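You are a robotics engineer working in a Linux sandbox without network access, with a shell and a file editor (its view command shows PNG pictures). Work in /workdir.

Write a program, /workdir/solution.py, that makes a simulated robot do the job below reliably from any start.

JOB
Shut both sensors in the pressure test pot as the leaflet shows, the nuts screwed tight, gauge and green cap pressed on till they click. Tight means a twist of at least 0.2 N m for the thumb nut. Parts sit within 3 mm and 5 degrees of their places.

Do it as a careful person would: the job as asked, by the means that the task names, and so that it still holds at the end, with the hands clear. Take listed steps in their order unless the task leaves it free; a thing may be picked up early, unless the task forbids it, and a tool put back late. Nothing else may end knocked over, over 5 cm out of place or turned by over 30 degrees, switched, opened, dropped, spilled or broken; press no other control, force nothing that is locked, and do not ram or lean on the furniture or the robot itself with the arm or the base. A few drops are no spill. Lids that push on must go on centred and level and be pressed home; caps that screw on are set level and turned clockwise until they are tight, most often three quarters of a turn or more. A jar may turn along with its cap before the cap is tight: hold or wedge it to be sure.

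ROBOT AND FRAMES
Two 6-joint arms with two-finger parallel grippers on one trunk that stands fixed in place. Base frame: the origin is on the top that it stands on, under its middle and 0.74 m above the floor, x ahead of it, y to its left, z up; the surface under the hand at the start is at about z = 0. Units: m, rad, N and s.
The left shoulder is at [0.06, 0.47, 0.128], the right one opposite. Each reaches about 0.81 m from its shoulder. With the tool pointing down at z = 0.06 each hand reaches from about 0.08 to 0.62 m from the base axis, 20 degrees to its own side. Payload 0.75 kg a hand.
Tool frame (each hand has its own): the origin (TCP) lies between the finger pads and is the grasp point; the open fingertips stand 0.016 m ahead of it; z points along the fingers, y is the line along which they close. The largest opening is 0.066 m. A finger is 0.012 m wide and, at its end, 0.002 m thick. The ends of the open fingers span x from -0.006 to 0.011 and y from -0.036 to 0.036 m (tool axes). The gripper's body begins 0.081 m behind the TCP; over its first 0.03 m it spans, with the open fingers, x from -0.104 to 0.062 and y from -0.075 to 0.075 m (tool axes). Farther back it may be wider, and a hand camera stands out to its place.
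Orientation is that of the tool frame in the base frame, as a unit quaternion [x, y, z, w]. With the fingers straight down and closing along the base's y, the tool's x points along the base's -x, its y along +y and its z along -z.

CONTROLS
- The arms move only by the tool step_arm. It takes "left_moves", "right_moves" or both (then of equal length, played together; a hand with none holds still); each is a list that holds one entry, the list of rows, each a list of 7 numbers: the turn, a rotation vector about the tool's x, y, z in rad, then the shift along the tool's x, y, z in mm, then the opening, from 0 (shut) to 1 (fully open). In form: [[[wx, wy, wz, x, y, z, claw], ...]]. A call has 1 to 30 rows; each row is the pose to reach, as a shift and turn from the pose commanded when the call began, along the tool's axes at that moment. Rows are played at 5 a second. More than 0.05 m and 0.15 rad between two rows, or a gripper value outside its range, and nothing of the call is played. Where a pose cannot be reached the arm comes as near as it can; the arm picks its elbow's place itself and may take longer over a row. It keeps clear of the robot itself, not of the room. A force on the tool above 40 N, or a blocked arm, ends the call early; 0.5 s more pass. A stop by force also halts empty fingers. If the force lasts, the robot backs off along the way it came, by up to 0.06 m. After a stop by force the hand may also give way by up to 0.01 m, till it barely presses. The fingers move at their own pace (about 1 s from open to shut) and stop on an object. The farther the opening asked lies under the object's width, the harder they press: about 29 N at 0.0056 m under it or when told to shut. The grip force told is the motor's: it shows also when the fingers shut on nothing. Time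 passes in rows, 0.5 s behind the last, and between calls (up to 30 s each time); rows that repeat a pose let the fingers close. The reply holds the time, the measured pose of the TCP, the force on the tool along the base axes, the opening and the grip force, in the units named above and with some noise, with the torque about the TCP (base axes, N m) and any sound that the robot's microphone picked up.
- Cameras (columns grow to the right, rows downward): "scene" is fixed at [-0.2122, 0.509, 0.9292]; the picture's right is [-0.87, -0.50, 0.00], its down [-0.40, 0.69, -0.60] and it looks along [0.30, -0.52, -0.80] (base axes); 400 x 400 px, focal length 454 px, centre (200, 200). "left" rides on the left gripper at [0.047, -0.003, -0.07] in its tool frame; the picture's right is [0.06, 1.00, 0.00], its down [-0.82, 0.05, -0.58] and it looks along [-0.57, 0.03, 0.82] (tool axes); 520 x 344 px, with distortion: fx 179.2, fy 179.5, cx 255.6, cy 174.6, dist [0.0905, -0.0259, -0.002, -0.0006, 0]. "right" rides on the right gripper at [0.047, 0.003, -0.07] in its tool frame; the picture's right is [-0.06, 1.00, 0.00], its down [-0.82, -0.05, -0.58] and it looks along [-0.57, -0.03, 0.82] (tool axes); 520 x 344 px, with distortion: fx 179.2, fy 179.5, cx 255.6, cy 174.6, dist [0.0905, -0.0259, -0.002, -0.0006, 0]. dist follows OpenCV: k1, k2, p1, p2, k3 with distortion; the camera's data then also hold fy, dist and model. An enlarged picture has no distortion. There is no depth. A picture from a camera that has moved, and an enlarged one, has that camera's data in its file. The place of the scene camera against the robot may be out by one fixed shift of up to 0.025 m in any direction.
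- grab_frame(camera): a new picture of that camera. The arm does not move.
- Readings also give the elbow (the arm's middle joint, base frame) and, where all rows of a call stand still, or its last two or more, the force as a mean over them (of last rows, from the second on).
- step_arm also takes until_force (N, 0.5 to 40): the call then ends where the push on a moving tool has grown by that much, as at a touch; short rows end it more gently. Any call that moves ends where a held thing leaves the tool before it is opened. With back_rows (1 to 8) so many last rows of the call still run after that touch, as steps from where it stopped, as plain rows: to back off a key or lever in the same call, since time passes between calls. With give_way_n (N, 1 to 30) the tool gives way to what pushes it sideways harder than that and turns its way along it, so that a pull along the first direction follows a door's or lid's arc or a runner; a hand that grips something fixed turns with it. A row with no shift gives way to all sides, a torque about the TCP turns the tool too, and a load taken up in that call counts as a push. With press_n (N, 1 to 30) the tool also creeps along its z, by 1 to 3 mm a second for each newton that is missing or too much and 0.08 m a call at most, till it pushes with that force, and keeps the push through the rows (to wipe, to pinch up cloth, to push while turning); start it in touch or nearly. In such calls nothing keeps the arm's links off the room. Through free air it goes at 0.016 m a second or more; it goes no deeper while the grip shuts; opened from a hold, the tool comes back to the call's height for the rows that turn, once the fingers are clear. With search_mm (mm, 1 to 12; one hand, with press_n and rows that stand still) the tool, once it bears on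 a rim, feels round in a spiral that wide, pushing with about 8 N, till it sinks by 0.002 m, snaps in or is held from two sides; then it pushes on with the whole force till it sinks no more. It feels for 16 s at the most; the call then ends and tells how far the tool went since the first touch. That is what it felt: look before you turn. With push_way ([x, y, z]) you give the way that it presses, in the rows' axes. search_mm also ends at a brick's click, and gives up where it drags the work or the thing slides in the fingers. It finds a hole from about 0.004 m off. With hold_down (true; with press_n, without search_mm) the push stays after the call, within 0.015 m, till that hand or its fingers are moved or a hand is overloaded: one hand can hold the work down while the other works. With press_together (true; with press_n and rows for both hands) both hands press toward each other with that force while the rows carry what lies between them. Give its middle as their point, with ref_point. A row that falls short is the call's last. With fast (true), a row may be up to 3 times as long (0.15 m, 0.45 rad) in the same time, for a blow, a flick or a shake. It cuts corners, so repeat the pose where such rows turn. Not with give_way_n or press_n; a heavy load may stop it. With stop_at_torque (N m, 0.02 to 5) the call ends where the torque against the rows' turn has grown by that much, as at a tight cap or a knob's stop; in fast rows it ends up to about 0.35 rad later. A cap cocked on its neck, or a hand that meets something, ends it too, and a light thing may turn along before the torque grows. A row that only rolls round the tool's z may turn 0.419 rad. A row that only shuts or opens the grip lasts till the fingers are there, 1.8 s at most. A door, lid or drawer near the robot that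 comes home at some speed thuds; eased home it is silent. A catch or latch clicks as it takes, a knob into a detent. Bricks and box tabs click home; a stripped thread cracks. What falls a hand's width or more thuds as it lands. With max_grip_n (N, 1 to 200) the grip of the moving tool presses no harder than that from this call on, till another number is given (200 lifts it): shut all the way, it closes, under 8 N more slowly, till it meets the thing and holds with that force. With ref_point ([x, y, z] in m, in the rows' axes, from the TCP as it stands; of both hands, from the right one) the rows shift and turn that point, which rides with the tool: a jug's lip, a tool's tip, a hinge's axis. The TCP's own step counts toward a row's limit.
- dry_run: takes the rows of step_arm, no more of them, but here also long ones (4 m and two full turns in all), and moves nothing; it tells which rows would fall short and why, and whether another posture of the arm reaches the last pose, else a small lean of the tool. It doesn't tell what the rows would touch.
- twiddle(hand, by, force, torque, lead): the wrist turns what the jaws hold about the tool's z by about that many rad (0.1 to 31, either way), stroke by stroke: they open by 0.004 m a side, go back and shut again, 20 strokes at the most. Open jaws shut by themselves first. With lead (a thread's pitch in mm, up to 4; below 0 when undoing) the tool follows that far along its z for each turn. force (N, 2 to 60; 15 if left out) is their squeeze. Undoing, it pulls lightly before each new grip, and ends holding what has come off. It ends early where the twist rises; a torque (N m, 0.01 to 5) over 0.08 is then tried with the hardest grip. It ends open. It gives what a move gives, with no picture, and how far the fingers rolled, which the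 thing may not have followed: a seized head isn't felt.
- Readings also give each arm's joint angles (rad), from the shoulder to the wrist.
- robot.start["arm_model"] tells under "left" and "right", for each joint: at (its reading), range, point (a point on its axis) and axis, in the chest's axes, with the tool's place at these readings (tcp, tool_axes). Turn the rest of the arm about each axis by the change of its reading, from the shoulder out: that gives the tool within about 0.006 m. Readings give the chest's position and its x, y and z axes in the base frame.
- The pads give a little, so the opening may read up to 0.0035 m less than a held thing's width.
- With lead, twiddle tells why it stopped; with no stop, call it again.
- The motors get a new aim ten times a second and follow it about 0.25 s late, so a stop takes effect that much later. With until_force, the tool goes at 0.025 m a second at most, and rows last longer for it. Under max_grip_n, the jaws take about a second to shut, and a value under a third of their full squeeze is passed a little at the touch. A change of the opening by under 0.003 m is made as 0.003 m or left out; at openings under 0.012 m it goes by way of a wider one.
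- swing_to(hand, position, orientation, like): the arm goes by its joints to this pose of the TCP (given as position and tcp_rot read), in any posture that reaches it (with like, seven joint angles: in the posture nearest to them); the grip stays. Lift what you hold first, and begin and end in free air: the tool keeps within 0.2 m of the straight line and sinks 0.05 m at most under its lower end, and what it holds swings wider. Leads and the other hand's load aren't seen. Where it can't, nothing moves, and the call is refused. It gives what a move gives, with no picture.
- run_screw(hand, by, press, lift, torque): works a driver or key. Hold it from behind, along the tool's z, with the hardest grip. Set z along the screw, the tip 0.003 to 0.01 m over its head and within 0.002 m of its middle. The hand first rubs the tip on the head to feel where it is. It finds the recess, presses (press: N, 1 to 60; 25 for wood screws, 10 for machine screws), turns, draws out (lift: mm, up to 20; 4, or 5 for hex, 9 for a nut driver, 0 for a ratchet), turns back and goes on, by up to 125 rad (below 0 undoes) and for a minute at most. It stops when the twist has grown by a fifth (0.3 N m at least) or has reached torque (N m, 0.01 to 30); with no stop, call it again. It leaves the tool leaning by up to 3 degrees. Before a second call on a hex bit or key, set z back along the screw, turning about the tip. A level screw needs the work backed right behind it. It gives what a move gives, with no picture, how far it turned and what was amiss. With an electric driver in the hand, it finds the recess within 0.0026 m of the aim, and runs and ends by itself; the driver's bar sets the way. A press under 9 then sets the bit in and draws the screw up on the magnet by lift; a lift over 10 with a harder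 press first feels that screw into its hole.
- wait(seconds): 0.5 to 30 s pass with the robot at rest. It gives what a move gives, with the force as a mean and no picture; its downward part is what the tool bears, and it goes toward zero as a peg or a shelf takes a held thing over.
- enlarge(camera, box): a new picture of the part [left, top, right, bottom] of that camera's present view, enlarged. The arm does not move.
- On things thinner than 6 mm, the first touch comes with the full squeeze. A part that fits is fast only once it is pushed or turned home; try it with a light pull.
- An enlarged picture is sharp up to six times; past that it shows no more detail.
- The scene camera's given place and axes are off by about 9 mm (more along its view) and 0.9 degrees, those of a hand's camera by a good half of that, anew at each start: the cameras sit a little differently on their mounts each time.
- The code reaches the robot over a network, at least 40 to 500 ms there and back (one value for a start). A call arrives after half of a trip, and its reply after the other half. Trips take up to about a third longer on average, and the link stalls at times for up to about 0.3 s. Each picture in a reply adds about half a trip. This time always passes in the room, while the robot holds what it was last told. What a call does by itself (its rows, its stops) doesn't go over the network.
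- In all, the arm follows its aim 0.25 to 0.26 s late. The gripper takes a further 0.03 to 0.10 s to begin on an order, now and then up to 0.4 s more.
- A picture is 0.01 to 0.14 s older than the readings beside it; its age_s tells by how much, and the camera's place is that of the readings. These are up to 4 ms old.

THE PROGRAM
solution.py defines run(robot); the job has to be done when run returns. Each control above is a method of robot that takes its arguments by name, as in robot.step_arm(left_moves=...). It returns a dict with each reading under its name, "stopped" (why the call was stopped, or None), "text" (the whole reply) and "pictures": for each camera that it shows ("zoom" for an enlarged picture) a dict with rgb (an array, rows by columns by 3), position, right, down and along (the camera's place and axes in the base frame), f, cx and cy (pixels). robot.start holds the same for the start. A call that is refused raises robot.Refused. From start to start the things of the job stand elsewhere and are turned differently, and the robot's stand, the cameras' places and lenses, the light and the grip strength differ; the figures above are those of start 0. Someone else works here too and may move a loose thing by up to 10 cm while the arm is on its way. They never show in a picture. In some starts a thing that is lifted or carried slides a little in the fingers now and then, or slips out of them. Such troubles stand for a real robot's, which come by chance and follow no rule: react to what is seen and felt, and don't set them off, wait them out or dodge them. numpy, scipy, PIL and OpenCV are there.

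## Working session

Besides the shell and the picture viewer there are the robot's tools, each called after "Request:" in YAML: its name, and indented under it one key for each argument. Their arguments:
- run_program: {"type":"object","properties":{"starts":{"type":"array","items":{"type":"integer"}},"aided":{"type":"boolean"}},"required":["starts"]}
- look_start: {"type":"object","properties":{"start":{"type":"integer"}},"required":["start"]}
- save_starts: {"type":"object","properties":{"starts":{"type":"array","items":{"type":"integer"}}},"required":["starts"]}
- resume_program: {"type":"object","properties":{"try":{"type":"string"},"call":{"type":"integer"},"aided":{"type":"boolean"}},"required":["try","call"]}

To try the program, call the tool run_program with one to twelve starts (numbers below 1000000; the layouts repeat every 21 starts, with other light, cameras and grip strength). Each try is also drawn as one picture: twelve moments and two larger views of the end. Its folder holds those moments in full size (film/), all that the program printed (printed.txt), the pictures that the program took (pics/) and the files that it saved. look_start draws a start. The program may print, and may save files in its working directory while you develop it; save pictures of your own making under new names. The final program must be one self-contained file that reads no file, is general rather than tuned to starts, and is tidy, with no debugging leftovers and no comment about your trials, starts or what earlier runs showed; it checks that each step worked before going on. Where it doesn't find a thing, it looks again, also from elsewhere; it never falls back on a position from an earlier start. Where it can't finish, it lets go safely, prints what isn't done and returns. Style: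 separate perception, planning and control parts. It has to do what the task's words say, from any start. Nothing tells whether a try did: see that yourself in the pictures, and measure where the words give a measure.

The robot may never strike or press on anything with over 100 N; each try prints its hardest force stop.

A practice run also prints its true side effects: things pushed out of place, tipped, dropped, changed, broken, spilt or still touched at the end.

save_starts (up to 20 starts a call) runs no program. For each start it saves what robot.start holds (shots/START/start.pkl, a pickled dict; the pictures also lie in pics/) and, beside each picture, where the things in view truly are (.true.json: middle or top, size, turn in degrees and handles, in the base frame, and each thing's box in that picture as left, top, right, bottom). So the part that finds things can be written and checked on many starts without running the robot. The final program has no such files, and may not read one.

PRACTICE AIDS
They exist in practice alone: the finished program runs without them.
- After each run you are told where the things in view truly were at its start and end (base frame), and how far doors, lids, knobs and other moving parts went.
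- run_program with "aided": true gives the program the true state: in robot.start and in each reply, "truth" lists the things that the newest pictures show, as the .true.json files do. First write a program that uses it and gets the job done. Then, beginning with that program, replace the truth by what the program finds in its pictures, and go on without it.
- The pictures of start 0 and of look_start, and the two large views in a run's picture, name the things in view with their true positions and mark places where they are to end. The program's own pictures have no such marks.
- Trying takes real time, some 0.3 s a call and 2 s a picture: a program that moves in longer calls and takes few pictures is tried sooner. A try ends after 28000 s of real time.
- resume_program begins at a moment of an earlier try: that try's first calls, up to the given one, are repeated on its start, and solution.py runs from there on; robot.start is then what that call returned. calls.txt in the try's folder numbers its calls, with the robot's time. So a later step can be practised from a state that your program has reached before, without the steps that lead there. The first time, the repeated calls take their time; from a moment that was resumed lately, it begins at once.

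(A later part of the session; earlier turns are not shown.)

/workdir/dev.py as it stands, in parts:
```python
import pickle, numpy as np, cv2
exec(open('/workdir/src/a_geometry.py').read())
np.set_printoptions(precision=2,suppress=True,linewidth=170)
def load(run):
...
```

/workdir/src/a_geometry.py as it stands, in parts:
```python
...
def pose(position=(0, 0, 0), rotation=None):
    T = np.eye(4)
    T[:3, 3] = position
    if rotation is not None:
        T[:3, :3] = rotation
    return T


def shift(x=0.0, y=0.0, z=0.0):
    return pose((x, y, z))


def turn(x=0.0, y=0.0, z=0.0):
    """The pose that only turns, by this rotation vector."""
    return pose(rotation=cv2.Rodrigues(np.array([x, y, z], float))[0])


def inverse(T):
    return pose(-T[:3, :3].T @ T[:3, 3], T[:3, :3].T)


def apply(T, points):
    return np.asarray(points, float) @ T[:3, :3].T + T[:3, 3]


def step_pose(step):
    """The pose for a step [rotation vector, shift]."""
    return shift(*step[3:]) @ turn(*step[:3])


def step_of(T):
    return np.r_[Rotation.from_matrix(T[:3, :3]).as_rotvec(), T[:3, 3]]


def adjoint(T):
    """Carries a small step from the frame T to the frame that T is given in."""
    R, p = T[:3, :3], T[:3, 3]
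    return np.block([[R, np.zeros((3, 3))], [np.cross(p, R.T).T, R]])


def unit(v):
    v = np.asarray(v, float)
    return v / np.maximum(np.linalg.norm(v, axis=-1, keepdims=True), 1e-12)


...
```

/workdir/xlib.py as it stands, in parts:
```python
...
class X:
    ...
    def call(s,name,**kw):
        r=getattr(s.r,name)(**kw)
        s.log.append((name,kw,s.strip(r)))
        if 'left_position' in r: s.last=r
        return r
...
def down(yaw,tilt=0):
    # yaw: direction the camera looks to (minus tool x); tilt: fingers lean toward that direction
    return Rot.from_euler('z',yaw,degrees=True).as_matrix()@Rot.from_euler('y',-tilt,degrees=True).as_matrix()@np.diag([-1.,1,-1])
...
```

```bash
cd /workdir; cat >> dev.py <<'EOF'
class Kin:
    def __init__(s,m):
        k=[0,1,3,4,5,6]
        s.at=np.array(m['at'])[k]; s.pt=np.array(m['point'])[k]*1000+[0,0,128]; s.ax=unit(np.array(m['axis'])[k]); s.lim=np.array(m['range'])[k]
        s.T0=pose(np.array(m['tcp'])*1000+[0,0,128],Rotation.from_matrix(np.array(m['tool_axes']).T).as_matrix())
    def fk(s,q):
        T=np.eye(4); S=[];pts=[]
        for i in range(6):
            a=T[:3,:3]@s.ax[i]; p=apply(T,s.pt[i]); S.append(np.r_[a,np.cross(p,a)]); pts.append(p)
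            T=T@shift(*s.pt[i])@turn(*(s.ax[i]*(q[i]-s.at[i])))@shift(*-s.pt[i])
        T=T@s.T0
        return T,adjoint(inverse(T))@np.array(S).T,np.array(pts),np.array(S)
    def ik(s,T,q):
        q=np.array(q,float)
        for i in range(8):
            U,J,_,_=s.fk(q); q=q+np.linalg.solve(J,step_of(inverse(U)@T))
        return q
def nominal(cam):
    s=1 if cam=='left' else -1
    return pose((47,-3*s,-70),Rotation.from_matrix(np.array([[.06*s,1,0],[-.82,.05*s,-.58],[-.57,.03*s,.82]]).T).as_matrix())
EOF
cat > t7.py <<'EOF'
from dev import *
import sys
for run in ('005_start0','005_start1'):
  out,am=pickle.load(open(f'kin_{run}.pkl','rb'))
  for cam in ('left','right'):
    K=Kin(am[cam]); O=[o for o in out if o['cam']==cam]
    print(run,cam,'fk err',np.abs([step_of(inverse(K.fk(o['q'])[0])@o['tool']) for o in O]).max(0)*[57.3,57.3,57.3,1,1,1])
    Ms=np.array([step_of(inverse(nominal(cam))@inverse(o['tool'])@o['T']) for o in O]); print(Ms.mean(0)*[57.3,57.3,57.3,1,1,1],Ms.std(0)*[57.3,57.3,57.3,1,1,1])
    M=nominal(cam)@step_pose(Ms.mean(0)); print(step_of(M))
    # fit const joint offsets + mount
    A=[];b=[]
    for o in O:
        J=adjoint(inverse(M))@K.fk(o['q'])[1]; A.append(np.c_[J,np.eye(6)]); b.append(step_of(o['D']))
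    w=np.array([200,200,200,1,1,1.]); AA=np.vstack([a*w[:,None] for a in A]); bb=np.concatenate([x*w for x in b])
    pr=np.diag([10]*6+[100]*3+[.1]*3)
    x=np.linalg.lstsq(np.vstack([AA,pr]),np.r_[bb,np.zeros(12)],rcond=None)[0]
    print('off',x[:6]*57.3,'mount',x[6:]*[57.3,57.3,57.3,1,1,1])
    if run[-1]=='0':
      for o,a,y in zip(O,A,b):
        dq=np.linalg.solve(a[:,:6],y-x[6:]); print(o['q'],dq*57.3,o['n'],round(o['fr'],2))
    R=np.array([adjoint(M)@(y-a@x) for a,y in zip(A,b)]); print('res',R.std(0)*[57.3,57.3,57.3,1,1,1])
EOF
python3 t7.py
```

```text
005_start0 left fk err [0.12 0.19 0.2  0.71 0.63 0.73]
[-0.1   0.14  0.05 -0.56 -0.94  0.45] [0.06 0.05 0.05 0.23 0.31 0.26]
[ -0.49  -0.46   1.46  47.48  -3.59 -69.09]
off [ 0.93  0.6  -0.18 -2.62 -0.08  1.54] mount [ 0.12  0.15  0.1  -5.87 -1.65  1.94]
[1.29 0.38 1.17 0.01 1.63 0.43] [ 1.    0.57 -0.15 -2.69 -0.1   1.57] 210 0.73
[ 1.23 -0.33  1.95  0.    1.53 -0.25] [ 1.15  0.43  0.03 -2.63 -0.12  1.73] 461 0.75
[1.28 0.35 1.26 0.04 1.55 1.06] [ 1.06  0.49  0.01 -2.74 -0.33  1.56] 160 0.78
[ 0.95 -0.32  1.92  0.05  1.45 -0.41] [ 0.93  0.34 -0.01 -2.52 -0.16  1.49] 321 0.77
[ 1.28  0.32  1.23 -0.02  1.6  -0.73] [ 0.71  0.82 -0.43 -2.42  0.1   1.24] 284 0.8
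[ 1.13  0.21  1.43 -0.03  1.49  0.58] [ 0.93  0.33  0.08 -2.63 -0.29  1.46] 152 0.82
[ 1.25  0.31  1.27 -0.08  1.46  0.73] [ 0.97  0.74 -0.43 -2.7   0.05  1.46] 186 0.83
[ 1.17 -0.1   1.79  0.01  1.44 -0.62] [ 0.96  0.56 -0.2  -2.65  0.01  1.55] 481 0.81
[ 1.14  0.24  1.36  0.16  1.42 -1.  ] [ 0.84  0.75 -0.41 -2.57  0.04  1.42] 246 0.77
[ 1.01 -0.02  1.79 -0.03  1.29  0.33] [ 0.86  0.26  0.12 -2.62 -0.32  1.43] 134 0.84
[ 1.32  0.38  1.19 -0.04  1.6  -0.58] [ 0.74  0.75 -0.3  -2.44 -0.03  1.33] 283 0.82
[ 1.22  0.41  1.01 -0.05  1.59  0.41] [ 0.95  0.57 -0.16 -2.68 -0.18  1.4 ] 157 0.81
[ 1.34  0.3   1.39 -0.04  1.33  0.18] [ 0.8   0.57 -0.22 -2.48  0.05  1.37] 213 0.77
[ 1.05 -0.17  1.82  0.2   1.41 -1.25] [ 1.02  0.64 -0.19 -2.66 -0.14  1.56] 244 0.83
[ 1.32  0.33  1.23 -0.13  1.48  0.98] [ 0.82  0.95 -0.75 -2.49  0.24  1.26] 227 0.77
[1.15 0.7  0.49 0.01 1.96 0.18] [ 0.99  0.82 -0.99 -2.76  0.35  1.39] 156 0.8
[0.97 0.1  1.92 0.   1.09 0.84] [ 0.77  0.42 -0.07 -2.52 -0.21  1.26] 123 0.79
[1.63 0.03 2.03 0.   1.06 1.09] [ 1.05  0.84 -0.14 -2.72 -0.2   1.93] 170 0.85
[ 1.    0.11  1.88  0.01  1.15 -0.56] [ 0.78  0.44 -0.04 -2.68 -0.13  1.54] 317 0.8
[ 1.65  0.04  2.02 -0.01  1.07  0.48] [ 0.91  0.71  0.03 -2.59 -0.25  1.72] 370 0.81
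[ 0.99  0.12  1.88  0.01  1.13 -0.04] [ 0.73  0.97 -0.75 -2.58  0.62  1.4 ] 104 0.9
[ 1.66  0.02  1.99 -0.01  1.12  0.26] [ 0.88  0.72 -0.02 -2.58 -0.16  1.68] 366 0.77
[ 1.28  0.38  1.18  0.02  1.56 -0.01] [ 0.97  0.58 -0.12 -2.64 -0.17  1.62] 243 0.83
[ 1.27  0.39  1.17  0.02  1.56 -0.02] [ 0.8   0.77 -0.62 -2.49  0.32  1.34] 237 0.85
[ 1.26  0.39  1.17  0.02  1.56 -0.02] [ 0.95  0.56 -0.08 -2.62 -0.18  1.6 ] 242 0.87
[ 1.27  0.39  1.17  0.02  1.56 -0.02] [ 1.06  0.5   0.01 -2.74 -0.25  1.74] 238 0.84
[ 1.27  0.39  1.17  0.02  1.56 -0.01] [ 0.84  0.76 -0.7  -2.55  0.48  1.37] 238 0.82
[ 1.27  0.39  1.18  0.02  1.56 -0.01] [ 0.98  0.62 -0.17 -2.66 -0.14  1.65] 247 0.86
[ 1.27  0.39  1.2   0.02  1.56 -0.01] [ 1.    0.69 -0.31 -2.69 -0.    1.64] 251 0.84
[ 1.27  0.39  1.19  0.02  1.56 -0.01] [ 1.02  0.63 -0.25 -2.7  -0.06  1.67] 248 0.84
[ 1.27  0.39  1.17  0.02  1.56 -0.01] [ 1.09  0.6  -0.12 -2.76 -0.22  1.76] 236 0.85
[ 1.27  0.39  1.14  0.02  1.59 -0.01] [ 0.95  0.78 -0.58 -2.65  0.2   1.51] 244 0.86
[ 1.27  0.39  1.16  0.02  1.57 -0.01] [ 1.06  0.61 -0.14 -2.75 -0.15  1.7 ] 237 0.85
[ 1.28  0.42  1.11  0.01  1.63 -0.01] [ 0.99  0.67 -0.27 -2.69 -0.06  1.6 ] 251 0.84
[ 1.28  0.42  1.15  0.02  1.57 -0.01] [ 0.97  0.67 -0.34 -2.68  0.05  1.55] 249 0.87
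[ 1.25  0.42  1.15  0.07  1.59 -0.03] [ 0.91  0.6  -0.16 -2.54 -0.14  1.54] 253 0.84
[ 1.27  0.42  1.16  0.02  1.57 -0.02] [ 1.06  0.6  -0.15 -2.76 -0.12  1.7 ] 245 0.86
[1.27 0.42 1.16 0.02 1.57 0.09] [ 0.84  0.73 -0.43 -2.5   0.09  1.41] 226 0.85
[ 1.27  0.42  1.16  0.02  1.57 -0.01] [ 1.06  0.57 -0.11 -2.74 -0.15  1.7 ] 244 0.85
res [0.1  0.13 0.09 0.42 0.57 0.67]
005_start0 right fk err [0.11 0.15 0.17 0.53 0.64 0.52]
[-0.06 -0.16 -0.05 -0.61 -0.28 -0.5 ] [0.06 0.05 0.04 0.2  0.25 0.22]
[ -0.47  -0.5    1.57  47.56   2.42 -70.25]
off [ 1.29  0.6  -0.13 -2.96 -0.46 -0.07] mount [ 0.07 -0.13 -0.1   3.7   2.21 -5.59]
[ 1.23  0.17  1.46 -0.08  1.39  0.52] [ 1.44  0.33  0.33 -3.25 -0.9   0.19] 164 0.86
[ 1.08 -0.06  1.84  0.02  1.35 -0.73] [ 1.3   0.61 -0.06 -2.9  -0.53 -0.07] 381 0.79
[ 1.28  0.07  1.58 -0.05  1.43  0.79] [ 1.34  0.64 -0.11 -3.02 -0.55  0.01] 242 0.85
[ 1.24 -0.25  1.86 -0.14  1.46  1.07] [ 1.34  0.62  0.   -2.92 -0.56 -0.03] 283 0.92
[1.22 0.2  1.42 0.01 1.52 0.85] [ 1.24  0.72 -0.3  -2.9  -0.39 -0.11] 255 0.89
[ 1.08 -0.07  1.8   0.02  1.45  0.77] [ 1.27  0.56 -0.01 -2.82 -0.55 -0.1 ] 234 0.91
[ 1.29  0.11  1.56 -0.02  1.47 -0.56] [ 1.2   0.83 -0.39 -2.82 -0.27 -0.2 ] 263 0.77
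[ 1.18  0.18  1.49 -0.02  1.48 -0.54] [ 1.4   0.68 -0.29 -3.09 -0.33  0.1 ] 210 0.83
[ 1.21  0.05  1.65  0.07  1.29 -0.34] [ 1.26  0.91 -0.78 -2.96  0.12 -0.11] 161 0.76
[ 1.21  0.02  1.71 -0.16  1.32  1.14] [ 1.13  0.64 -0.1  -2.84 -0.47 -0.21] 247 0.92
[ 1.2   0.08  1.62 -0.06  1.29  0.39] [ 1.22  0.81 -0.4  -2.94 -0.23 -0.12] 193 0.85
[ 1.27 -0.26  1.93 -0.03  1.45  0.8 ] [ 1.68  0.61  0.1  -3.07 -0.7   0.32] 210 0.9
[ 1.25  0.15  1.47  0.05  1.39 -0.39] [ 1.18  0.98 -0.94 -2.9   0.25 -0.3 ] 183 0.8
[ 1.31  0.21  1.43  0.01  1.49 -1.19] [ 1.36  0.46  0.09 -3.03 -0.65  0.04] 320 0.84
[ 1.26  0.08  1.6   0.01  1.35 -0.06] [ 1.2   0.72 -0.32 -2.82 -0.3  -0.2 ] 162 0.76
[ 0.98 -0.02  1.76 -0.03  1.34  0.6 ] [ 1.34  0.44  0.11 -2.98 -0.66  0.06] 217 0.91
[ 0.89  0.02  2.   -0.    1.1  -0.7 ] [ 1.17  0.57 -0.02 -2.87 -0.56 -0.18] 220 0.87
[0.87 0.02 1.98 0.   1.11 0.5 ] [ 1.42  0.4   0.19 -3.18 -0.79  0.32] 145 0.97
[ 0.91  0.03  2.02 -0.01  1.06 -0.96] [ 1.18  0.53  0.01 -2.92 -0.57 -0.07] 257 0.88
[ 0.91  0.02  2.    0.    1.08 -1.14] [ 1.17  0.61 -0.11 -2.88 -0.44 -0.17] 304 0.84
[ 0.91  0.01  1.98 -0.    1.11 -0.87] [ 1.2   0.59 -0.06 -2.9  -0.53 -0.09] 248 0.84
[ 0.89  0.02  1.98  0.01  1.11 -0.45] [ 1.24  0.51  0.09 -2.96 -0.72 -0.03] 135 0.93
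[ 1.26  0.22  1.42 -0.02  1.47  0.01] [ 1.2   0.59 -0.16 -2.86 -0.41 -0.23] 153 0.87
[ 1.26  0.23  1.41 -0.02  1.48  0.01] [ 1.32  0.55 -0.13 -3.02 -0.47 -0.07] 159 0.87
[ 1.25  0.23  1.41 -0.02  1.48  0.  ] [ 1.23  0.61 -0.17 -2.92 -0.45 -0.17] 156 0.84
[ 1.25  0.23  1.41 -0.02  1.48  0.  ] [ 1.18  0.63 -0.23 -2.87 -0.41 -0.24] 160 0.86
[ 1.26  0.23  1.41 -0.02  1.48  0.01] [ 1.43  0.58 -0.14 -3.13 -0.46  0.08] 159 0.87
[ 1.26  0.23  1.4  -0.02  1.48  0.01] [ 1.3   0.57 -0.15 -3.   -0.44 -0.1 ] 157 0.88
[ 1.26  0.24  1.39 -0.02  1.48  0.01] [ 1.38  0.61 -0.25 -3.09 -0.34 -0.  ] 160 0.86
[ 1.26  0.24  1.39 -0.02  1.48  0.01] [ 1.38  0.59 -0.18 -3.08 -0.41 -0.01] 159 0.87
[ 1.26  0.24  1.4  -0.02  1.48  0.01] [ 1.2   0.57 -0.19 -2.87 -0.39 -0.23] 153 0.87
[ 1.26  0.24  1.38 -0.02  1.51  0.01] [ 1.28  0.57 -0.1  -2.96 -0.51 -0.13] 154 0.89
[ 1.26  0.24  1.4  -0.02  1.48  0.01] [ 1.21  0.63 -0.2  -2.88 -0.45 -0.2 ] 150 0.91
[ 1.25  0.23  1.45 -0.    1.42  0.  ] [ 1.37  0.71 -0.34 -3.11 -0.34  0.06] 157 0.84
[ 1.26  0.23  1.41 -0.02  1.48  0.01] [ 1.08  0.59 -0.2  -2.75 -0.39 -0.39] 155 0.86
[ 1.24  0.24  1.39  0.03  1.5  -0.01] [ 1.47  0.59 -0.19 -3.11 -0.41  0.13] 160 0.89
[ 1.25  0.24  1.4  -0.01  1.49  0.01] [ 1.32  0.57 -0.1  -3.   -0.49 -0.07] 156 0.86
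[ 1.26  0.24  1.4  -0.02  1.49 -0.09] [ 1.44  0.71 -0.38 -3.11 -0.23  0.07] 155 0.91
[ 1.26  0.24  1.4  -0.02  1.49  0.01] [ 1.29  0.57 -0.13 -2.96 -0.45 -0.12] 156 0.88
res [0.1  0.11 0.06 0.46 0.4  0.46]
005_start1 left fk err [0.1  0.14 0.17 0.37 0.6  0.7 ]
[-0.02  0.14  0.03  0.61 -1.38  0.27] [0.05 0.05 0.05 0.37 0.24 0.2 ]
[ -0.49  -0.46   1.46  48.01  -2.45 -68.98]
off [ 1.25  0.29 -0.01 -1.61 -1.59 -0.17] mount [ -0.42  -0.42  -0.28  -3.39   4.41 -10.39]
res [0.11 0.14 0.05 0.93 0.84 0.45]
005_start1 right fk err [0.13 0.19 0.15 0.53 0.66 0.68]
[-0.08 -0.07  0.    0.14 -0.37 -0.53] [0.07 0.05 0.06 0.28 0.22 0.23]
[ -0.47  -0.5    1.57  47.6    3.17 -70.23]
off [ 1.57  0.13 -0.97 -3.4  -0.43  1.37] mount [-0.16  0.05  0.07 -4.94 -5.63  3.68]
res [0.15 0.2  0.05 0.65 0.61 0.34]
```

```bash
cd /workdir
cat > t8.py <<'EOF'
from dev import *
log=pickle.load(open('runs/005_start0/log.pkl','rb'))
h='left'; K=Kin(log[0][2]['arm_model'][h])
def tool(r): return pose(np.array(r[h+'_position'])*1000,Rotation.from_quat(r[h+'_tcp_rot']).as_matrix())
C=tool(log[0][2]); qc=K.at.copy(); qprev=qc.copy(); n=0
for name,kw,r in log[1:]:
    if name=='step_arm' and h+'_moves' in kw:
        row=kw[h+'_moves'][0][-1]; C=C@step_pose(np.array(row[:6]))
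        q=np.array(r[h+'_joint angles'])[[0,1,3,4,5,6]]; q0=qc; qc=K.ik(C,q); dq=qc-q0; r0=r
    if name=='wait' and 'left_moves' in pk:
        q=np.array(r[h+'_joint angles'])[[0,1,3,4,5,6]]; n+=1
        if n<6 or n>20: print('dcmd',np.round(dq*1000).astype(int),'err',np.round((K.ik(tool(r),q)-qc)*1000).astype(int),'pos',tool(r)[:3,3]-C[:3,3],'creep',tool(r)[:3,3]-tool(r0)[:3,3],r[h+'_contact_force'])
    pk=kw
EOF
python3 t8.py
```

```text
dcmd [ 437  591 -661   21  102  447] err [  2   7  -1 -16   4   1] pos [ 2.1   0.79 -3.09] creep [-0.3 -0.5  0. ] [-1.9, 8.3, -1.7]
dcmd [ -58 -719  779  -13 -104 -691] err [  4  19  -5 -17   2   9] pos [ 3.06 -1.53 -3.35] creep [ 0.   0.5 -0.2] [2.2, -5.9, 1.6]
dcmd [  48  693 -709   40   31 1310] err [  7  -1  18 -17  -7   7] pos [-0.74  2.39 -5.12] creep [-0.1 -0.2  0.1] [-2.8, 9.7, -2.7]
dcmd [ -343  -691   686    10  -111 -1471] err [ 13  20  -7 -16  -3  15] pos [ 1.88 -3.48 -3.26] creep [-0.1  0.3 -0.2] [2.4, -5.3, 1.6]
dcmd [ 343  671 -726  -73  169 -316] err [  4  -8  28 -11 -13  10] pos [-0.61  3.27 -4.69] creep [-0.1 -0.1  0.2] [-2.2, 8.1, -2.9]
dcmd [  20  105  169  -26 -256   23] err [  0  -7  -2 -12   4   5] pos [2.03 1.15 3.23] creep [-0.2  0.1 -0.4] [2.0, -0.2, 3.0]
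dcmd [ -11   92  168   29 -255  -22] err [  9   8  -2 -22   0  18] pos [ 0.96 -0.41 -2.15] creep [ 0.3  0.  -0.8] [0.2, -0.9, 3.9]
dcmd [-372  458 -615   19  155 -250] err [ 10  -3  19 -18  -9   6] pos [-1.75  1.69 -4.47] creep [ 0.2 -0.1  0.1] [-2.3, 7.4, -2.2]
dcmd [-6  4 -5  0  2 -6] err [  9  -3  21 -18 -11   8] pos [-1.15  1.88 -4.92] creep [ 0.4 -0.1 -0.1] [-3.0, 9.7, -3.9]
dcmd [-6  4 -6  0  2 -6] err [ 10  -4  22 -18 -11   8] pos [-1.55  1.88 -4.78] creep [0.6 0.3 0.3] [-3.6, 10.4, -4.7]
dcmd [ 6 -4  6  0 -2  6] err [  5   1  15 -18  -9   4] pos [ 0.75  1.28 -5.02] creep [-0.2 -0.2  0. ] [-2.3, 7.1, -2.7]
dcmd [ 6 -4  5  0 -2  6] err [  5   5   9 -18  -7   1] pos [ 1.15  0.39 -5.17] creep [-0.1  0.  -0.2] [-0.2, 1.1, 1.4]
dcmd [ -2 -11  18   0  -6  -2] err [  7  16   2 -18  -1   3] pos [ 0.56 -0.71 -8.33] creep [-0.1  0.2 -0.5] [1.2, -6.1, 3.8]
dcmd [ -2 -11  18   0  -6  -2] err [  9  28   2 -19  -1   5] pos [ -0.13  -1.41 -13.97] creep [ 0.1  0.2 -0.1] [2.9, -8.5, 1.9]
dcmd [  2  11 -18   0   6   2] err [  7  16  15 -18  -7   3] pos [  0.16   0.78 -12.17] creep [ 0.  -0.2  0.4] [-1.8, 4.2, -3.9]
dcmd [  2  11 -18   0   7   2] err [  5   3  16 -18 -12   1] pos [ 0.85  0.88 -6.16] creep [ 0.  -0.2  0.2] [-2.1, 8.2, -4.1]
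dcmd [  0   2 -36   0  34   1] err [  6   2  17 -18 -12   1] pos [ 0.5   0.76 -6.25] creep [ 0.  -0.2  0.4] [-2.3, 8.8, -3.8]
dcmd [  0  -2  36   0 -34  -1] err [  6   6   5 -18  -3   3] pos [ 0.55  0.08 -4.16] creep [-0.2  0.1 -1.3] [1.9, -3.3, 3.8]
dcmd [  6  39 -62 -15  71   7] err [  3  -1  18 -13 -13  -1] pos [ 0.75  1.08 -4.76] creep [ 0.  -0.3  0.1] [-2.7, 10.8, -4.2]
dcmd [ -6 -39  62  15 -71  -7] err [  7  35   2 -15  -2   3] pos [  0.25  -1.92 -17.06] creep [ 0.1  0.1 -0.5] [3.8, -11.2, 3.3]
dcmd [-20  12 -17  48  22 -19] err [  6  23  12 -15  -7   1] pos [  0.05  -0.22 -14.86] creep [-0.2 -0.2  0.5] [-0.7, 0.7, -2.8]
dcmd [ 20 -12  17 -48 -21  19] err [  2  36  -1 -11   2  -2] pos [  1.75  -1.32 -16.56] creep [0.1 0.2 0. ] [3.0, -9.8, 3.5]
dcmd [  0  -2   3   1  -3 100] err [  4  35   3 -14  -2   2] pos [  1.55  -1.52 -17.26] creep [-0.1  0.1 -0.1] [4.3, -11.8, 3.2]
dcmd [   0    2   -3   -1    3 -100] err [  3  32   5 -13   1   4] pos [  1.05  -0.32 -16.66] creep [-0.2  0.3  0.5] [1.4, -3.4, -1.4]
```

```bash
cd /workdir; cat > t9.py <<'EOF'
from dev import *
for run in ('005_start0','005_start1'):
 log=pickle.load(open(f'runs/{run}/log.pkl','rb'))
 for h in ('left','right'):
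  K=Kin(log[0][2]['arm_model'][h])
  def tool(r): return pose(np.array(r[h+'_position'])*1000,Rotation.from_quat(r[h+'_tcp_rot']).as_matrix())
  for hyp in (0,1):
    C=tool(log[0][2]); last=log[0][2]; E=[];Tq=[]
    for name,kw,r in log[1:]:
        if name=='step_arm' and h+'_moves' in kw:
            row=np.array(kw[h+'_moves'][0][-1][:6])
            if hyp==0: C=C@step_pose(row)
            else:
                R=tool(last)[:3,:3]; C=pose(C[:3,3]+R@row[3:],turn(*(R@row[:3]))[:3,:3]@C[:3,:3])
        if name=='wait' and h+'_moves' in pk:
            q=np.array(r[h+'_joint angles'])[[0,1,3,4,5,6]]; q=K.ik(tool(r),q); qc=K.ik(C,q); T,J,_,_=K.fk(q)
            R=T[:3,:3]; w=np.r_[R.T@r[h+'_ft_torque'],R.T@r[h+'_contact_force']/1000]
            E.append(q-qc); Tq.append(J.T@w)
        pk=kw
        if 'left_position' in r: last=r
    E=np.array(E)*1000;Tq=np.array(Tq)
    fit=[np.polyfit(Tq[:,j],E[:,j],1) for j in range(6)]
    print(run,h,hyp,'slope',np.array(fit)[:,0],'icpt',np.array(fit)[:,1],'res',np.array([np.std(E[:,j]-np.polyval(fit[j],Tq[:,j])) for j in range(6)]),'tq sd',Tq.std(0))
EOF
python3 t9.py
```

```text
005_start0 left 0 slope [ 4.65 -3.66  3.45  6.9  -2.07 64.79] icpt [  6.79  10.16   6.82 -15.89  -2.66   6.51] res [ 3.06 13.67  5.57  2.98  5.18  5.11] tq sd [0.27 0.85 2.23 0.11 1.48 0.02]
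005_start0 left 1 slope [-1.69 -5.58 -0.12 90.56  5.76 47.56] icpt [ 31.64  37.52 -14.19 -60.55 -10.08  29.41] res [17.81 28.12 31.74 35.14 45.05 21.42] tq sd [0.27 0.85 2.23 0.11 1.48 0.02]
005_start0 right 0 slope [ 3.18 -1.15  3.24  8.6  -0.94 24.52] icpt [ 3.71  3.87  2.26 -9.24 -0.72  3.88] res [ 3.   13.65  5.99  2.63  5.77  4.64] tq sd [0.24 0.78 2.32 0.11 1.35 0.03]
005_start0 right 1 slope [ 2.08 -3.43  0.05 35.3   1.98 50.77] icpt [ -5.68  37.58 -48.54  -6.01  18.38  -1.08] res [11.22 31.66 43.99 12.97 20.4  13.93] tq sd [0.24 0.78 2.32 0.11 1.35 0.03]
005_start1 left 0 slope [ 5.57 -3.17  3.05  9.15 -1.88 28.  ] icpt [ 2.37 -8.18  6.85 -2.67 -3.77  3.78] res [ 4.19 14.42  4.85  5.84  4.81  6.32] tq sd [0.22 0.73 2.16 0.1  1.35 0.02]
005_start1 left 1 slope [  4.01  -8.92   2.93 -21.95  -1.87 155.96] icpt [  3.92  25.96 -14.01 -12.52   8.09   0.95] res [14.84 30.13 15.19 24.97 11.95 18.15] tq sd [0.22 0.73 2.16 0.1  1.35 0.02]
005_start1 right 0 slope [ 5.08 -2.45  2.09 -2.44  0.03 51.37] icpt [  5.    10.68  -3.12 -12.24   3.82   4.72] res [ 2.46 14.2   6.21  2.56  5.39  5.24] tq sd [0.23 0.89 2.49 0.11 1.57 0.03]
005_start1 right 1 slope [ -8.07  -4.08   0.38  15.53  -0.41 184.78] icpt [-10.5   28.04 -46.7   34.68  14.06 -11.7 ] res [ 7.32 36.84 56.2  20.55 32.05 11.81] tq sd [0.23 0.89 2.49 0.11 1.57 0.03]
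```

```bash
cd /workdir; python3 - <<'EOF'
s=open('dev.py').read()
k=s[s.index('class Kin:'):s.index('def nominal')]
open('xkin.py','w').write(open('src/a_geometry.py').read()+k)
EOF
cat > e4.py <<'EOF'
def run(robot):
    x=X(robot); rng=np.random.default_rng(1); rec=[]
    for h,s in(('left',1),('right',-1)):
        K=Kin(robot.start['arm_model'][h])
        def tool(r): return pose(np.array(r[h+'_position'])*1000,Rotation.from_quat(r[h+'_tcp_rot']).as_matrix())
        st=dict(C=tool(x.last),q=K.at.copy())
        def play(Ts,tag,**kw):
            rows=[[float(a) for a in step_of(inverse(st['C'])@T)]+[1.0] for T in Ts]
            r=x.call('step_arm',**{h+'_moves':[rows]},**kw); st['C']=Ts[-1]; q0=st['q']; st['q']=K.ik(Ts[-1],q0)
            note(r,tag,st['q']-q0); return r
        def note(r,tag,dq):
            q=np.array(r[h+'_joint angles'])[[0,1,3,4,5,6]]
            rec.append(dict(h=h,tag=tag,dq=dq,qc=st['q'],q=K.ik(tool(r),q),qr=q,T=tool(r),C=st['C'],F=r[h+'_contact_force'],M=r[h+'_ft_torque'],t=r['t'],stop=r['stopped']))
        def jmove(q,tag,n=None,hold=1):
            q0=st['q']; n=n or int(max(2,np.ceil(np.abs(q-q0).max()/.05)))
            return play([K.fk(q0+(q-q0)*k/n)[0] for k in range(1,n+1)]+[K.fk(q)[0]]*hold,tag)
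        def wait(t,tag): note(x.call('wait',seconds=t),tag,np.zeros(6))
        for P in ([200,30*s,200],[150,220*s,170]):
            T=pose(P,down(-65*s)); q=K.at.copy()
            for k in range(1,11): q=K.ik(K.fk(q)[0]@step_pose(step_of(inverse(K.fk(q)[0])@T)/(11-k)),q)
            jmove(q,'arrive',n=25); wait(.5,'w.5'); wait(5,'w5')
            for i in range(10):
                d=rng.choice([-1,1],6)*np.array([.05,.06,.06,.05,.05,.05])
                jmove(q+d,'out'); jmove(q,'back',n=[2,8][i%2]); 
                if i<4: wait(.5,'w.5'); wait(3,'w3')
            for sg in (1,-1):
                for j in range(6):
                    q=q+sg*np.array([.003,.008,.005,.003,.003,.003]); jmove(q,'creep',n=1,hold=1)
            for i in range(4):
                d=rng.choice([-1,1],6)*np.array([.015,.04,.03,.015,.015,.015])
                play([K.fk(q+d*a)[0] for k in range(7) for a in [(-1)**k*(1-k/7)]*2]+[K.fk(q)[0]],'dither')
        jmove(K.at,'home',n=25)
    pickle.dump(rec,open('rec.pkl','wb'))
EOF
cat xkin.py xlib.py e4.py > solution.py
```

```text
(no output)
```

Request:
run_program:
  starts: [0]

```text
start 0: the program crashed; ended at 96 s after 47 calls; force stops 0; side effects: none; picture: runs/006_start0/film.png
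truly, at the start (base frame, m): test pot base middle [0.195, -0.022, 0.065], turned -90.0 degrees; lower seal middle [0.031, 0.144, 0.012], turned -80.0 degrees; sensor cradle middle [-0.01, 0.258, 0.01], turned -88.0 degrees; finished sensor middle [0.041, -0.19, 0.038], turned -68.0 degrees; finished sensor middle [0.072, -0.177, 0.038], turned -68.0 degrees; clear barrel middle [0.189, 0.306, 0.045], turned -89.0 degrees; upper seal middle [0.254, 0.171, 0.004], turned -85.0 degrees; pot lid middle [0.273, -0.213, 0.018], turned -80.0 degrees; thumb nut middle [0.216, -0.366, 0.008], turned -96.0 degrees; thumb nut middle [0.164, -0.373, 0.008], turned -81.0 degrees; thumb nut middle [0.292, -0.349, 0.008], turned -85.0 degrees; pressure gauge middle [0.085, -0.254, 0.027], turned -68.0 degrees; safety goggles middle [0.6, 0.54, 0.037], turned -76.0 degrees; sensor holder middle [0.068, -0.212, 0.008], turned -68.0 degrees; leaflet middle [0.499, -0.048, 0.133], turned -98.0 degrees
truly, at the end (base frame, m): test pot base middle [0.195, -0.022, 0.065], turned -90.0 degrees; lower seal middle [0.031, 0.144, 0.012], turned -80.0 degrees; sensor cradle middle [-0.01, 0.258, 0.01], turned -88.0 degrees; finished sensor middle [0.041, -0.19, 0.038], turned -68.0 degrees; finished sensor middle [0.072, -0.177, 0.038], turned -68.0 degrees; clear barrel middle [0.189, 0.306, 0.045], turned -89.0 degrees; upper seal middle [0.254, 0.171, 0.004], turned -85.0 degrees; pot lid middle [0.273, -0.213, 0.018], turned -80.0 degrees; thumb nut middle [0.216, -0.366, 0.008], turned -96.0 degrees; thumb nut middle [0.164, -0.373, 0.008], turned -81.0 degrees; thumb nut middle [0.292, -0.349, 0.008], turned -85.0 degrees; pressure gauge middle [0.085, -0.254, 0.027], turned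 -68.0 degrees; seal rest middle [0.031, 0.144, 0.005], turned -80.0 degrees; leaflet middle [0.499, -0.048, 0.133], turned -98.0 degrees; sensor holder middle [0.068, -0.212, 0.008], turned -68.0 degrees
Traceback (most recent call last):
  File "solution.py", line 256, in run
    play([K.fk(q+d*a)[0] for k in range(7) for a in [(-1)**k*(1-k/7)]*2]+[K.fk(q)[0]],'dither')
    ~~~~^^^^^^^^^^^^^^^^^^^^^^^^^^^^^^^^^^^^^^^^^^^^^^^^^^^^^^^^^^^^^^^^^^^^^^^^^^^^^^^^^^^^^^^
  File "solution.py", line 234, in play
    r=x.call('step_arm',**{h+'_moves':[rows]},**kw); st['C']=Ts[-1]; q0=st['q']; st['q']=K.ik(Ts[-1],q0)
  File "solution.py", line 198, in call
    r=getattr(s.r,name)(**kw)
Refused: row 3 steps farther than a row can; nothing moved
```

```bash
cd /workdir; sed -i 's/np.array(\[.015,.04,.03,.015,.015,.015\])/np.array([.008,.03,.018,.008,.008,.008])*[1,1,1,1,1,1]/; s/,.dither.)/,"dither",fast=True)/' e4.py; cat xkin.py xlib.py e4.py > solution.py; cat > t10.py <<'EOF'
from dev import *
import sys
rec=pickle.load(open(f'runs/{sys.argv[1]}/rec.pkl','rb'))
I=lambda a: ' '.join(f'{x:4.0f}' for x in a)
for r in rec[:int(sys.argv[2])]:
    if r['tag'] in('out','w.5'): continue
    print(r['h'][0],r['tag'][:6].ljust(6),I(r['dq']*1000),'| err',I((r['q']-r['qc'])*1000),'| pos',r['T'][:3,3]-r['C'][:3,3],'F',r['F'])
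EOF
```

```text
(no output)
```

Request:
run_program:
  starts: [0]
  aided: true

```text
start 0: the program ran to its end; ended at 410 s after 190 calls; force stops 0; side effects: none; picture: runs/007_start0/film.png
truly, at the start (base frame, m): test pot base middle [0.195, -0.022, 0.065], turned -90.0 degrees; lower seal middle [0.031, 0.144, 0.012], turned -80.0 degrees; sensor cradle middle [-0.01, 0.258, 0.01], turned -88.0 degrees; finished sensor middle [0.041, -0.19, 0.038], turned -68.0 degrees; finished sensor middle [0.072, -0.177, 0.038], turned -68.0 degrees; clear barrel middle [0.189, 0.306, 0.045], turned -89.0 degrees; upper seal middle [0.254, 0.171, 0.004], turned -85.0 degrees; pot lid middle [0.273, -0.213, 0.018], turned -80.0 degrees; thumb nut middle [0.216, -0.366, 0.008], turned -96.0 degrees; thumb nut middle [0.164, -0.373, 0.008], turned -81.0 degrees; thumb nut middle [0.292, -0.349, 0.008], turned -85.0 degrees; pressure gauge middle [0.085, -0.254, 0.027], turned -68.0 degrees; safety goggles middle [0.6, 0.54, 0.037], turned -76.0 degrees; sensor holder middle [0.068, -0.212, 0.008], turned -68.0 degrees; leaflet middle [0.499, -0.048, 0.133], turned -98.0 degrees
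truly, at the end (base frame, m): test pot base middle [0.195, -0.022, 0.065], turned -90.0 degrees; lower seal middle [0.031, 0.144, 0.012], turned -80.0 degrees; sensor cradle middle [-0.01, 0.258, 0.01], turned -88.0 degrees; finished sensor middle [0.041, -0.19, 0.038], turned -68.0 degrees; finished sensor middle [0.072, -0.177, 0.038], turned -68.0 degrees; clear barrel middle [0.189, 0.306, 0.045], turned -89.0 degrees; upper seal middle [0.254, 0.171, 0.004], turned -85.0 degrees; pot lid middle [0.273, -0.213, 0.018], turned -80.0 degrees; thumb nut middle [0.216, -0.366, 0.008], turned -96.0 degrees; thumb nut middle [0.164, -0.373, 0.008], turned -81.0 degrees; thumb nut middle [0.292, -0.349, 0.008], turned -85.0 degrees; pressure gauge middle [0.085, -0.254, 0.027], turned -68.0 degrees; safety goggles middle [0.6, 0.54, 0.037], turned -76.0 degrees; sensor holder middle [0.068, -0.212, 0.008], turned -68.0 degrees; leaflet middle [0.499, -0.048, 0.133], turned -98.0 degrees
```

```bash
cd /workdir; python3 t10.py 007_start0 105
```

```text
l arrive 1260  424 -344    2  -88  125 | err    4   -3   17  -17   -0    6 | pos [ 0.4  3.8 -3.7] F [-2.4, 11.0, -3.4]
l w5        0    0    0    0    0    0 | err    7   -1   13  -19   -1    9 | pos [ 0.1  2.5 -3.3] F [-1.0, 3.6, -1.2]
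l back     50  -60  -60  -50   50   50 | err    8   32   25  -12  -15    6 | pos [ -1.1  -0.4 -22.1] F [-0.4, 0.6, -4.2]
l w3        0    0    0    0    0    0 | err   10   31   16  -13  -11    8 | pos [ -1.5  -1.4 -19.4] F [1.1, -2.1, -2.6]
l back    -50  -60   60   50  -50   50 | err    8   41   -5  -15    5    0 | pos [  0.2  -2.6 -17.6] F [4.4, -11.9, 3.6]
l w3        0    0    0    0    0    0 | err    7   39   -3  -15    5    2 | pos [  0.5  -1.9 -17.1] F [3.8, -13.4, 2.3]
l back     50  -60   60   50  -50  -50 | err    3   40   -8  -19    8    9 | pos [  3.2  -1.7 -16. ] F [3.2, -10.6, 2.9]
l w3        0    0    0    0    0    0 | err    4   37   -7  -19    9   11 | pos [  2.4  -1.2 -15.2] F [3.1, -8.6, 0.7]
l back     50   60  -60  -50  -50  -50 | err    2   -1   15  -11    4    5 | pos [ 0.1  3.9 -3.9] F [-2.8, 9.7, -2.8]
l w3        0    0    0    0    0    0 | err    4    1   11  -11    3    4 | pos [-0.2  2.7 -3.6] F [-1.6, 6.5, -1.1]
l back    -50   60   60  -50   50   50 | err    6   -1   -1  -14   -3    4 | pos [ 0.3 -0.5  0.6] F [0.2, 0.2, 2.1]
l back     50   60  -60   50   50   50 | err    4   -0   12  -18   -2    2 | pos [ 1.2  2.3 -3.4] F [-3.0, 10.2, -5.3]
l back    -50   60  -60   50   50  -50 | err    8   -5   18  -18   -6    3 | pos [-0.9  2.3 -3.2] F [-3.5, 11.0, -4.5]
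l back     50   60   60   50   50  -50 | err    4   -3    1  -18   -4   11 | pos [1.9 0.3 1.1] F [0.8, -0.6, 1.9]
l back    -50  -60   60  -50   50  -50 | err   10   33    3  -17   -3    8 | pos [ -0.5  -2.4 -16. ] F [3.5, -11.6, 1.6]
l back    -50   60  -60   50   50  -50 | err   10   -4   20  -19   -7    6 | pos [-1.7  2.1 -4. ] F [-3.1, 9.9, -4.8]
l creep     3    8    5    3    3    3 | err    7   -6   14  -16   -7    2 | pos [-0.41  1.45 -1.22] F [-0.5, 0.7, 2.4]
l creep     3    8    5    3    3    3 | err    4   -6   12  -20  -10   -0 | pos [ 1.69  1.24 -0.48] F [-1.4, 2.4, 0.2]
l creep     3    8    5    3    3    3 | err    4   -0    5  -16   -3   -0 | pos [ 0.91  0.86 -1.48] F [-1.5, 5.5, -1.1]
l creep     3    8    5    3    3    3 | err    2    2    1  -16   -1   -2 | pos [ 2.14  0.61 -1.31] F [-1.0, 3.9, -0.9]
l creep     3    8    5    3    3    3 | err    4    2   -5  -21   -1   -1 | pos [ 2.58 -0.6   0.42] F [1.8, 0.9, 1.8]
l creep     3    8    5    3    3    3 | err    4   -5    7  -20   -6    6 | pos [1.84 1.03 0.21] F [0.0, -0.3, 2.1]
l creep    -3   -8   -5   -3   -3   -3 | err    6    5   10  -11   -0    9 | pos [-0.82  1.7  -5.28] F [-2.8, 8.2, -3.5]
l creep    -3   -8   -5   -3   -3   -3 | err   10   12   14  -17    1   11 | pos [-1.76  2.21 -9.61] F [-2.3, 5.0, -3.4]
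l creep    -3   -8   -5   -3   -3   -3 | err    7   21   10  -12    3    9 | pos [ -1.39   1.26 -12.38] F [-0.9, 3.5, -4.1]
l creep    -3   -8   -5   -3   -3   -3 | err    9   31    7  -13    8    9 | pos [ -1.81   0.84 -15.98] F [0.2, 0.4, -3.3]
l creep    -3   -8   -5   -3   -3   -3 | err   11   36    8  -13    8   10 | pos [ -2.61   0.45 -19.02] F [0.2, -0.5, -2.7]
l creep    -3   -8   -5   -3   -3   -3 | err   11   41    5  -16   10   10 | pos [ -1.8  -0.2 -20.2] F [-0.5, 0.0, -4.2]
l dither   -0    0    0   -0   -0   -0 | err    7   10   15  -17   -7    6 | pos [ 0.1  0.7 -8.9] F [1.6, -2.8, 0.2]
l dither    0    0   -0    0    0   -0 | err    6   14    6  -16    1    6 | pos [ 0.2  0.5 -8.4] F [0.1, -0.4, -1.7]
l dither   -0    0    0    0    0   -0 | err    7   22    3  -16    2    6 | pos [  0.3  -0.4 -11.1] F [0.2, -2.4, 1.0]
l dither   -0    0    0    0    0   -0 | err    6   10   14  -16   -2    4 | pos [ 0.   1.5 -8.7] F [0.3, -2.2, 0.7]
l arrive  -38 -649  901   -0 -252  -38 | err    7   15   -1  -16    5    9 | pos [ 1.   0.5 -3.9] F [1.6, -7.4, 2.6]
l w5        0    0    0    0    0    0 | err    8   13    3  -16    4   10 | pos [ 0.5  1.3 -4.3] F [1.5, -5.0, 1.0]
l back     50  -60  -60   50   50  -50 | err    8   21    8  -22   -2   20 | pos [ 1.7  1.7 -7.9] F [0.0, 0.4, -4.5]
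l w3        0    0    0    0    0    0 | err    9   18    6  -23   -1   20 | pos [ 1.7  1.2 -6.6] F [1.0, -2.8, -2.7]
l back    -50  -60  -60  -50  -50  -50 | err    8   18   12  -12    7   11 | pos [-1.1  3.8 -8.1] F [-0.5, -0.4, -3.4]
l w3        0    0    0    0    0    0 | err   10   17    7  -17    7   14 | pos [-0.3  2.5 -6.4] F [1.4, -1.6, -1.4]
l back     50   60  -60  -50   50  -50 | err    8   -3   10  -14   -2   18 | pos [-0.2  2.5 -2.2] F [-1.7, 6.1, -3.2]
l w3        0    0    0    0    0    0 | err    7    1    4  -14    1   16 | pos [ 0.3  1.4 -1.3] F [-1.2, 4.6, -1.4]
l back    -50  -60  -60   50  -50  -50 | err   10   16   10  -17   10   14 | pos [-0.6  4.1 -7.2] F [-0.8, -0.6, -3.4]
l w3        0    0    0    0    0    0 | err   10   13    8  -19    7   14 | pos [ 0.1  3.  -5.7] F [0.3, -1.8, -1.8]
l back     50   60   60   50   50  -50 | err    4   -5   -2  -16   -6   15 | pos [ 2.5 -0.9  2. ] F [0.6, 0.0, 2.4]
l back    -50  -60  -60  -50   50   50 | err    9   16   14  -15   -4    5 | pos [-0.2  2.5 -8.4] F [-0.5, -1.1, -4.0]
l back    -50   60  -60   50  -50  -50 | err    9   -0    9  -18    5   12 | pos [ 0.   3.6 -2.5] F [-2.6, 5.8, -1.8]
l back     50  -60   60  -50  -50   50 | err    5   19   -3  -12    8    8 | pos [ 1.   0.4 -4.3] F [2.0, -6.9, 1.8]
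l back     50   60  -60  -50  -50  -50 | err    8  -12   16  -14    4   17 | pos [-1.3  5.6 -1.5] F [-1.2, 5.7, -1.7]
l back    -50  -60  -60   50   50   50 | err    5   22   11  -14   -2    1 | pos [ 0.9  2.1 -9. ] F [0.3, -0.6, -4.5]
l creep     3    8    5    3    3    3 | err    5   12    6  -16   -1    6 | pos [ 1.44  1.56 -4.83] F [0.2, -1.2, -1.9]
l creep     3    8    5    3    3    3 | err    4    3    0  -19    0    6 | pos [ 2.39  0.87 -0.9 ] F [2.1, -2.1, 2.1]
l creep     3    8    5    3    3    3 | err    6   -4   -2  -20   -1    7 | pos [2.35 0.12 1.58] F [1.5, -1.1, 2.8]
l creep     3    8    5    3    3    3 | err    8   -4   -4  -18    0   17 | pos [ 1.61 -0.38  2.11] F [0.6, 0.6, 0.9]
l creep     3    8    5    3    3    3 | err    5   -8   -4  -18   -2   12 | pos [ 2.58 -0.42  3.1 ] F [1.2, -0.4, 2.5]
l creep     3    8    5    3    3    3 | err    5   -6   -3  -18   -3   11 | pos [ 2.46 -0.32  2.04] F [0.9, -1.2, 1.5]
l creep    -3   -8   -5   -3   -3   -3 | err    8    2    4  -15   -0   15 | pos [ 0.48  1.18 -1.5 ] F [-0.5, 1.1, 0.1]
l creep    -3   -8   -5   -3   -3   -3 | err   11   10    7  -15    4   18 | pos [-0.69  2.42 -4.59] F [-0.1, -0.3, -2.1]
l creep    -3   -8   -5   -3   -3   -3 | err    8   18   10  -12    6   14 | pos [-0.85  3.32 -7.42] F [0.4, -0.6, -2.6]
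l creep    -3   -8   -5   -3   -3   -3 | err   11   20    7  -18    6   16 | pos [-0.21  2.77 -7.2 ] F [-0.5, -1.1, -2.9]
l creep    -3   -8   -5   -3   -3   -3 | err    9   22   10  -15    5   12 | pos [-0.56  2.96 -8.63] F [-1.2, -0.6, -3.3]
l creep    -3   -8   -5   -3   -3   -3 | err    6   22    6  -10    8    9 | pos [-0.4  2.4 -7.6] F [0.0, -1.9, -3.0]
l dither    0    0    0   -0   -0   -0 | err   10    5    3  -16    5    9 | pos [-0.1  1.5 -2.1] F [-0.4, -1.4, 0.0]
l dither    0   -0    0   -0    0    0 | err   11    9    6  -18   -2   11 | pos [ 0.1  1.  -4.3] F [-0.6, 2.4, -2.9]
l dither   -0    0   -0    0   -0   -0 | err    9    3   10  -16   -3   13 | pos [ 0.   1.8 -3.7] F [0.5, 0.1, -1.4]
l dither   -0   -0    0   -0    0   -0 | err   10    7    5  -15    2    9 | pos [-0.4  1.5 -3.3] F [-0.4, 0.9, -1.4]
l home   -1223  224 -557   -2  341  -87 | err    4  -10    4   -2    0    4 | pos [-2.1 -0.8  2.2] F [-7.1, -0.7, -5.0]
r arrive  822  618 -527   -2  -99 -310 | err   -3    2   10   -9    6    4 | pos [ 1.9 -3.6 -3.9] F [-4.1, -11.7, -3.7]
r w5        0    0    0    0    0    0 | err   -2    6    3   -7    5    3 | pos [ 1.9 -1.8 -3.4] F [-1.2, -7.1, -1.4]
r back    -50  -60   60   50  -50  -50 | err    5   43   -7  -12    8    7 | pos [  0.9   2.3 -17.9] F [4.2, 14.6, 2.9]
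r w3        0    0    0    0    0    0 | err    5   41   -5  -12    8    7 | pos [  0.8   1.8 -17.6] F [3.0, 10.3, 1.6]
r back     50   60   60   50  -50   50 | err    2    3  -13  -10   14    4 | pos [ 1.1 -0.5  2.7] F [0.4, 2.1, 3.9]
```

```bash
cd /workdir; cat > t11.py <<'EOF'
from dev import *
rec=pickle.load(open(f'runs/007_start0/rec.pkl','rb'))
am=pickle.load(open('shots/0/start.pkl','rb'))['arm_model']
for h in ('left','right'):
  K=Kin(am[h]); R=[r for r in rec if r['h']==h]
  for half in (R[:len(R)//2],R[len(R)//2:-1]):
    half=[r for r in half if r['tag'] in('w3','w5','w.5','back','creep','dither')]
    E=np.array([r['q']-r['qc'] for r in half]); W=np.array([r['F']+r['M'] for r in half])
    A=np.c_[E,np.ones(len(E))]; X=np.linalg.lstsq(A,W,rcond=None)[0]
    T,J,_,_=K.fk(half[0]['q']); Jw=T[:3,:3]@J[:3]; Jv=T[:3,:3]@J[3:]/1000
    print(h,'dW/dq\n',X[:6].T,'res',(W-A@X).std(0))
    print('pinv JvT\n',np.linalg.pinv(Jv.T)); print('inv JT\n',np.linalg.inv(np.vstack([Jv,Jw]).T))
    break
EOF
python3 t11.py
```

```text
left dW/dq
 [[ -43.56   85.01 -179.33  -31.44 -177.02   20.14]
 [ -23.38 -274.46  514.26  155.83  469.13   -7.85]
 [ -30.85   -8.56 -318.91    8.79 -191.32  -16.09]
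 [ -22.42    4.12   13.94   -8.96   24.48   -8.05]
 [  -1.51    0.89    5.42    9.51    8.4     1.8 ]
 [   1.78   -0.93   -0.09    1.43    2.11    2.05]] res [0.86 2.68 1.54 0.12 0.05 0.02]
pinv JvT
 [[-1.75  0.42 -0.64 -0.76 -0.77  0.  ]
 [-0.55 -1.28  2.01 -0.23  2.41 -0.  ]
 [ 0.   -1.65 -0.82 -0.01  0.22 -0.  ]]
inv JT
 [[-2.07  1.17 -1.81 -0.03  0.6  -2.08]
 [-0.65 -3.74  5.76 -0.01 -2.03 -0.62]
 [ 0.    0.11 -3.51 -0.    3.4  -0.06]
 [ 0.13  0.75 -1.14 -0.3   1.35  0.1 ]
 [-0.41  0.23 -0.37  0.95  0.43 -0.39]
 [-0.01  0.01 -0.02  0.01  0.02  0.99]]
right dW/dq
 [[ -20.39   70.99 -194.38  -39.73 -155.44   46.99]
 [ 348.96  229.28 -585.17  -49.29 -459.84  216.24]
 [ 137.67  -43.69 -359.29   54.4  -136.26   80.72]
 [  -2.02    1.62   -3.69    2.06  -31.93   -4.95]
 [  10.59   -0.72    4.     11.9    10.41    0.66]
 [  -1.56   -0.11   -0.17   -2.86    0.21   -1.58]] res [0.85 2.43 1.29 0.11 0.05 0.02]
pinv JvT
 [[-1.74  0.42 -0.65 -0.76 -0.78  0.  ]
 [ 0.56  1.28 -2.01  0.24 -2.41 -0.  ]
 [ 0.   -1.65 -0.82 -0.    0.22  0.  ]]
inv JT
 [[-2.06  1.2  -1.85 -0.03  0.63 -2.07]
 [ 0.66  3.74 -5.77  0.01  2.03  0.64]
 [ 0.    0.12 -3.51 -0.    3.4  -0.03]
 [-0.13 -0.75  1.14  0.3  -1.35 -0.11]
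 [-0.41  0.24 -0.37  0.95  0.43 -0.39]
 [ 0.01 -0.01  0.01 -0.02 -0.01 -0.99]]
```

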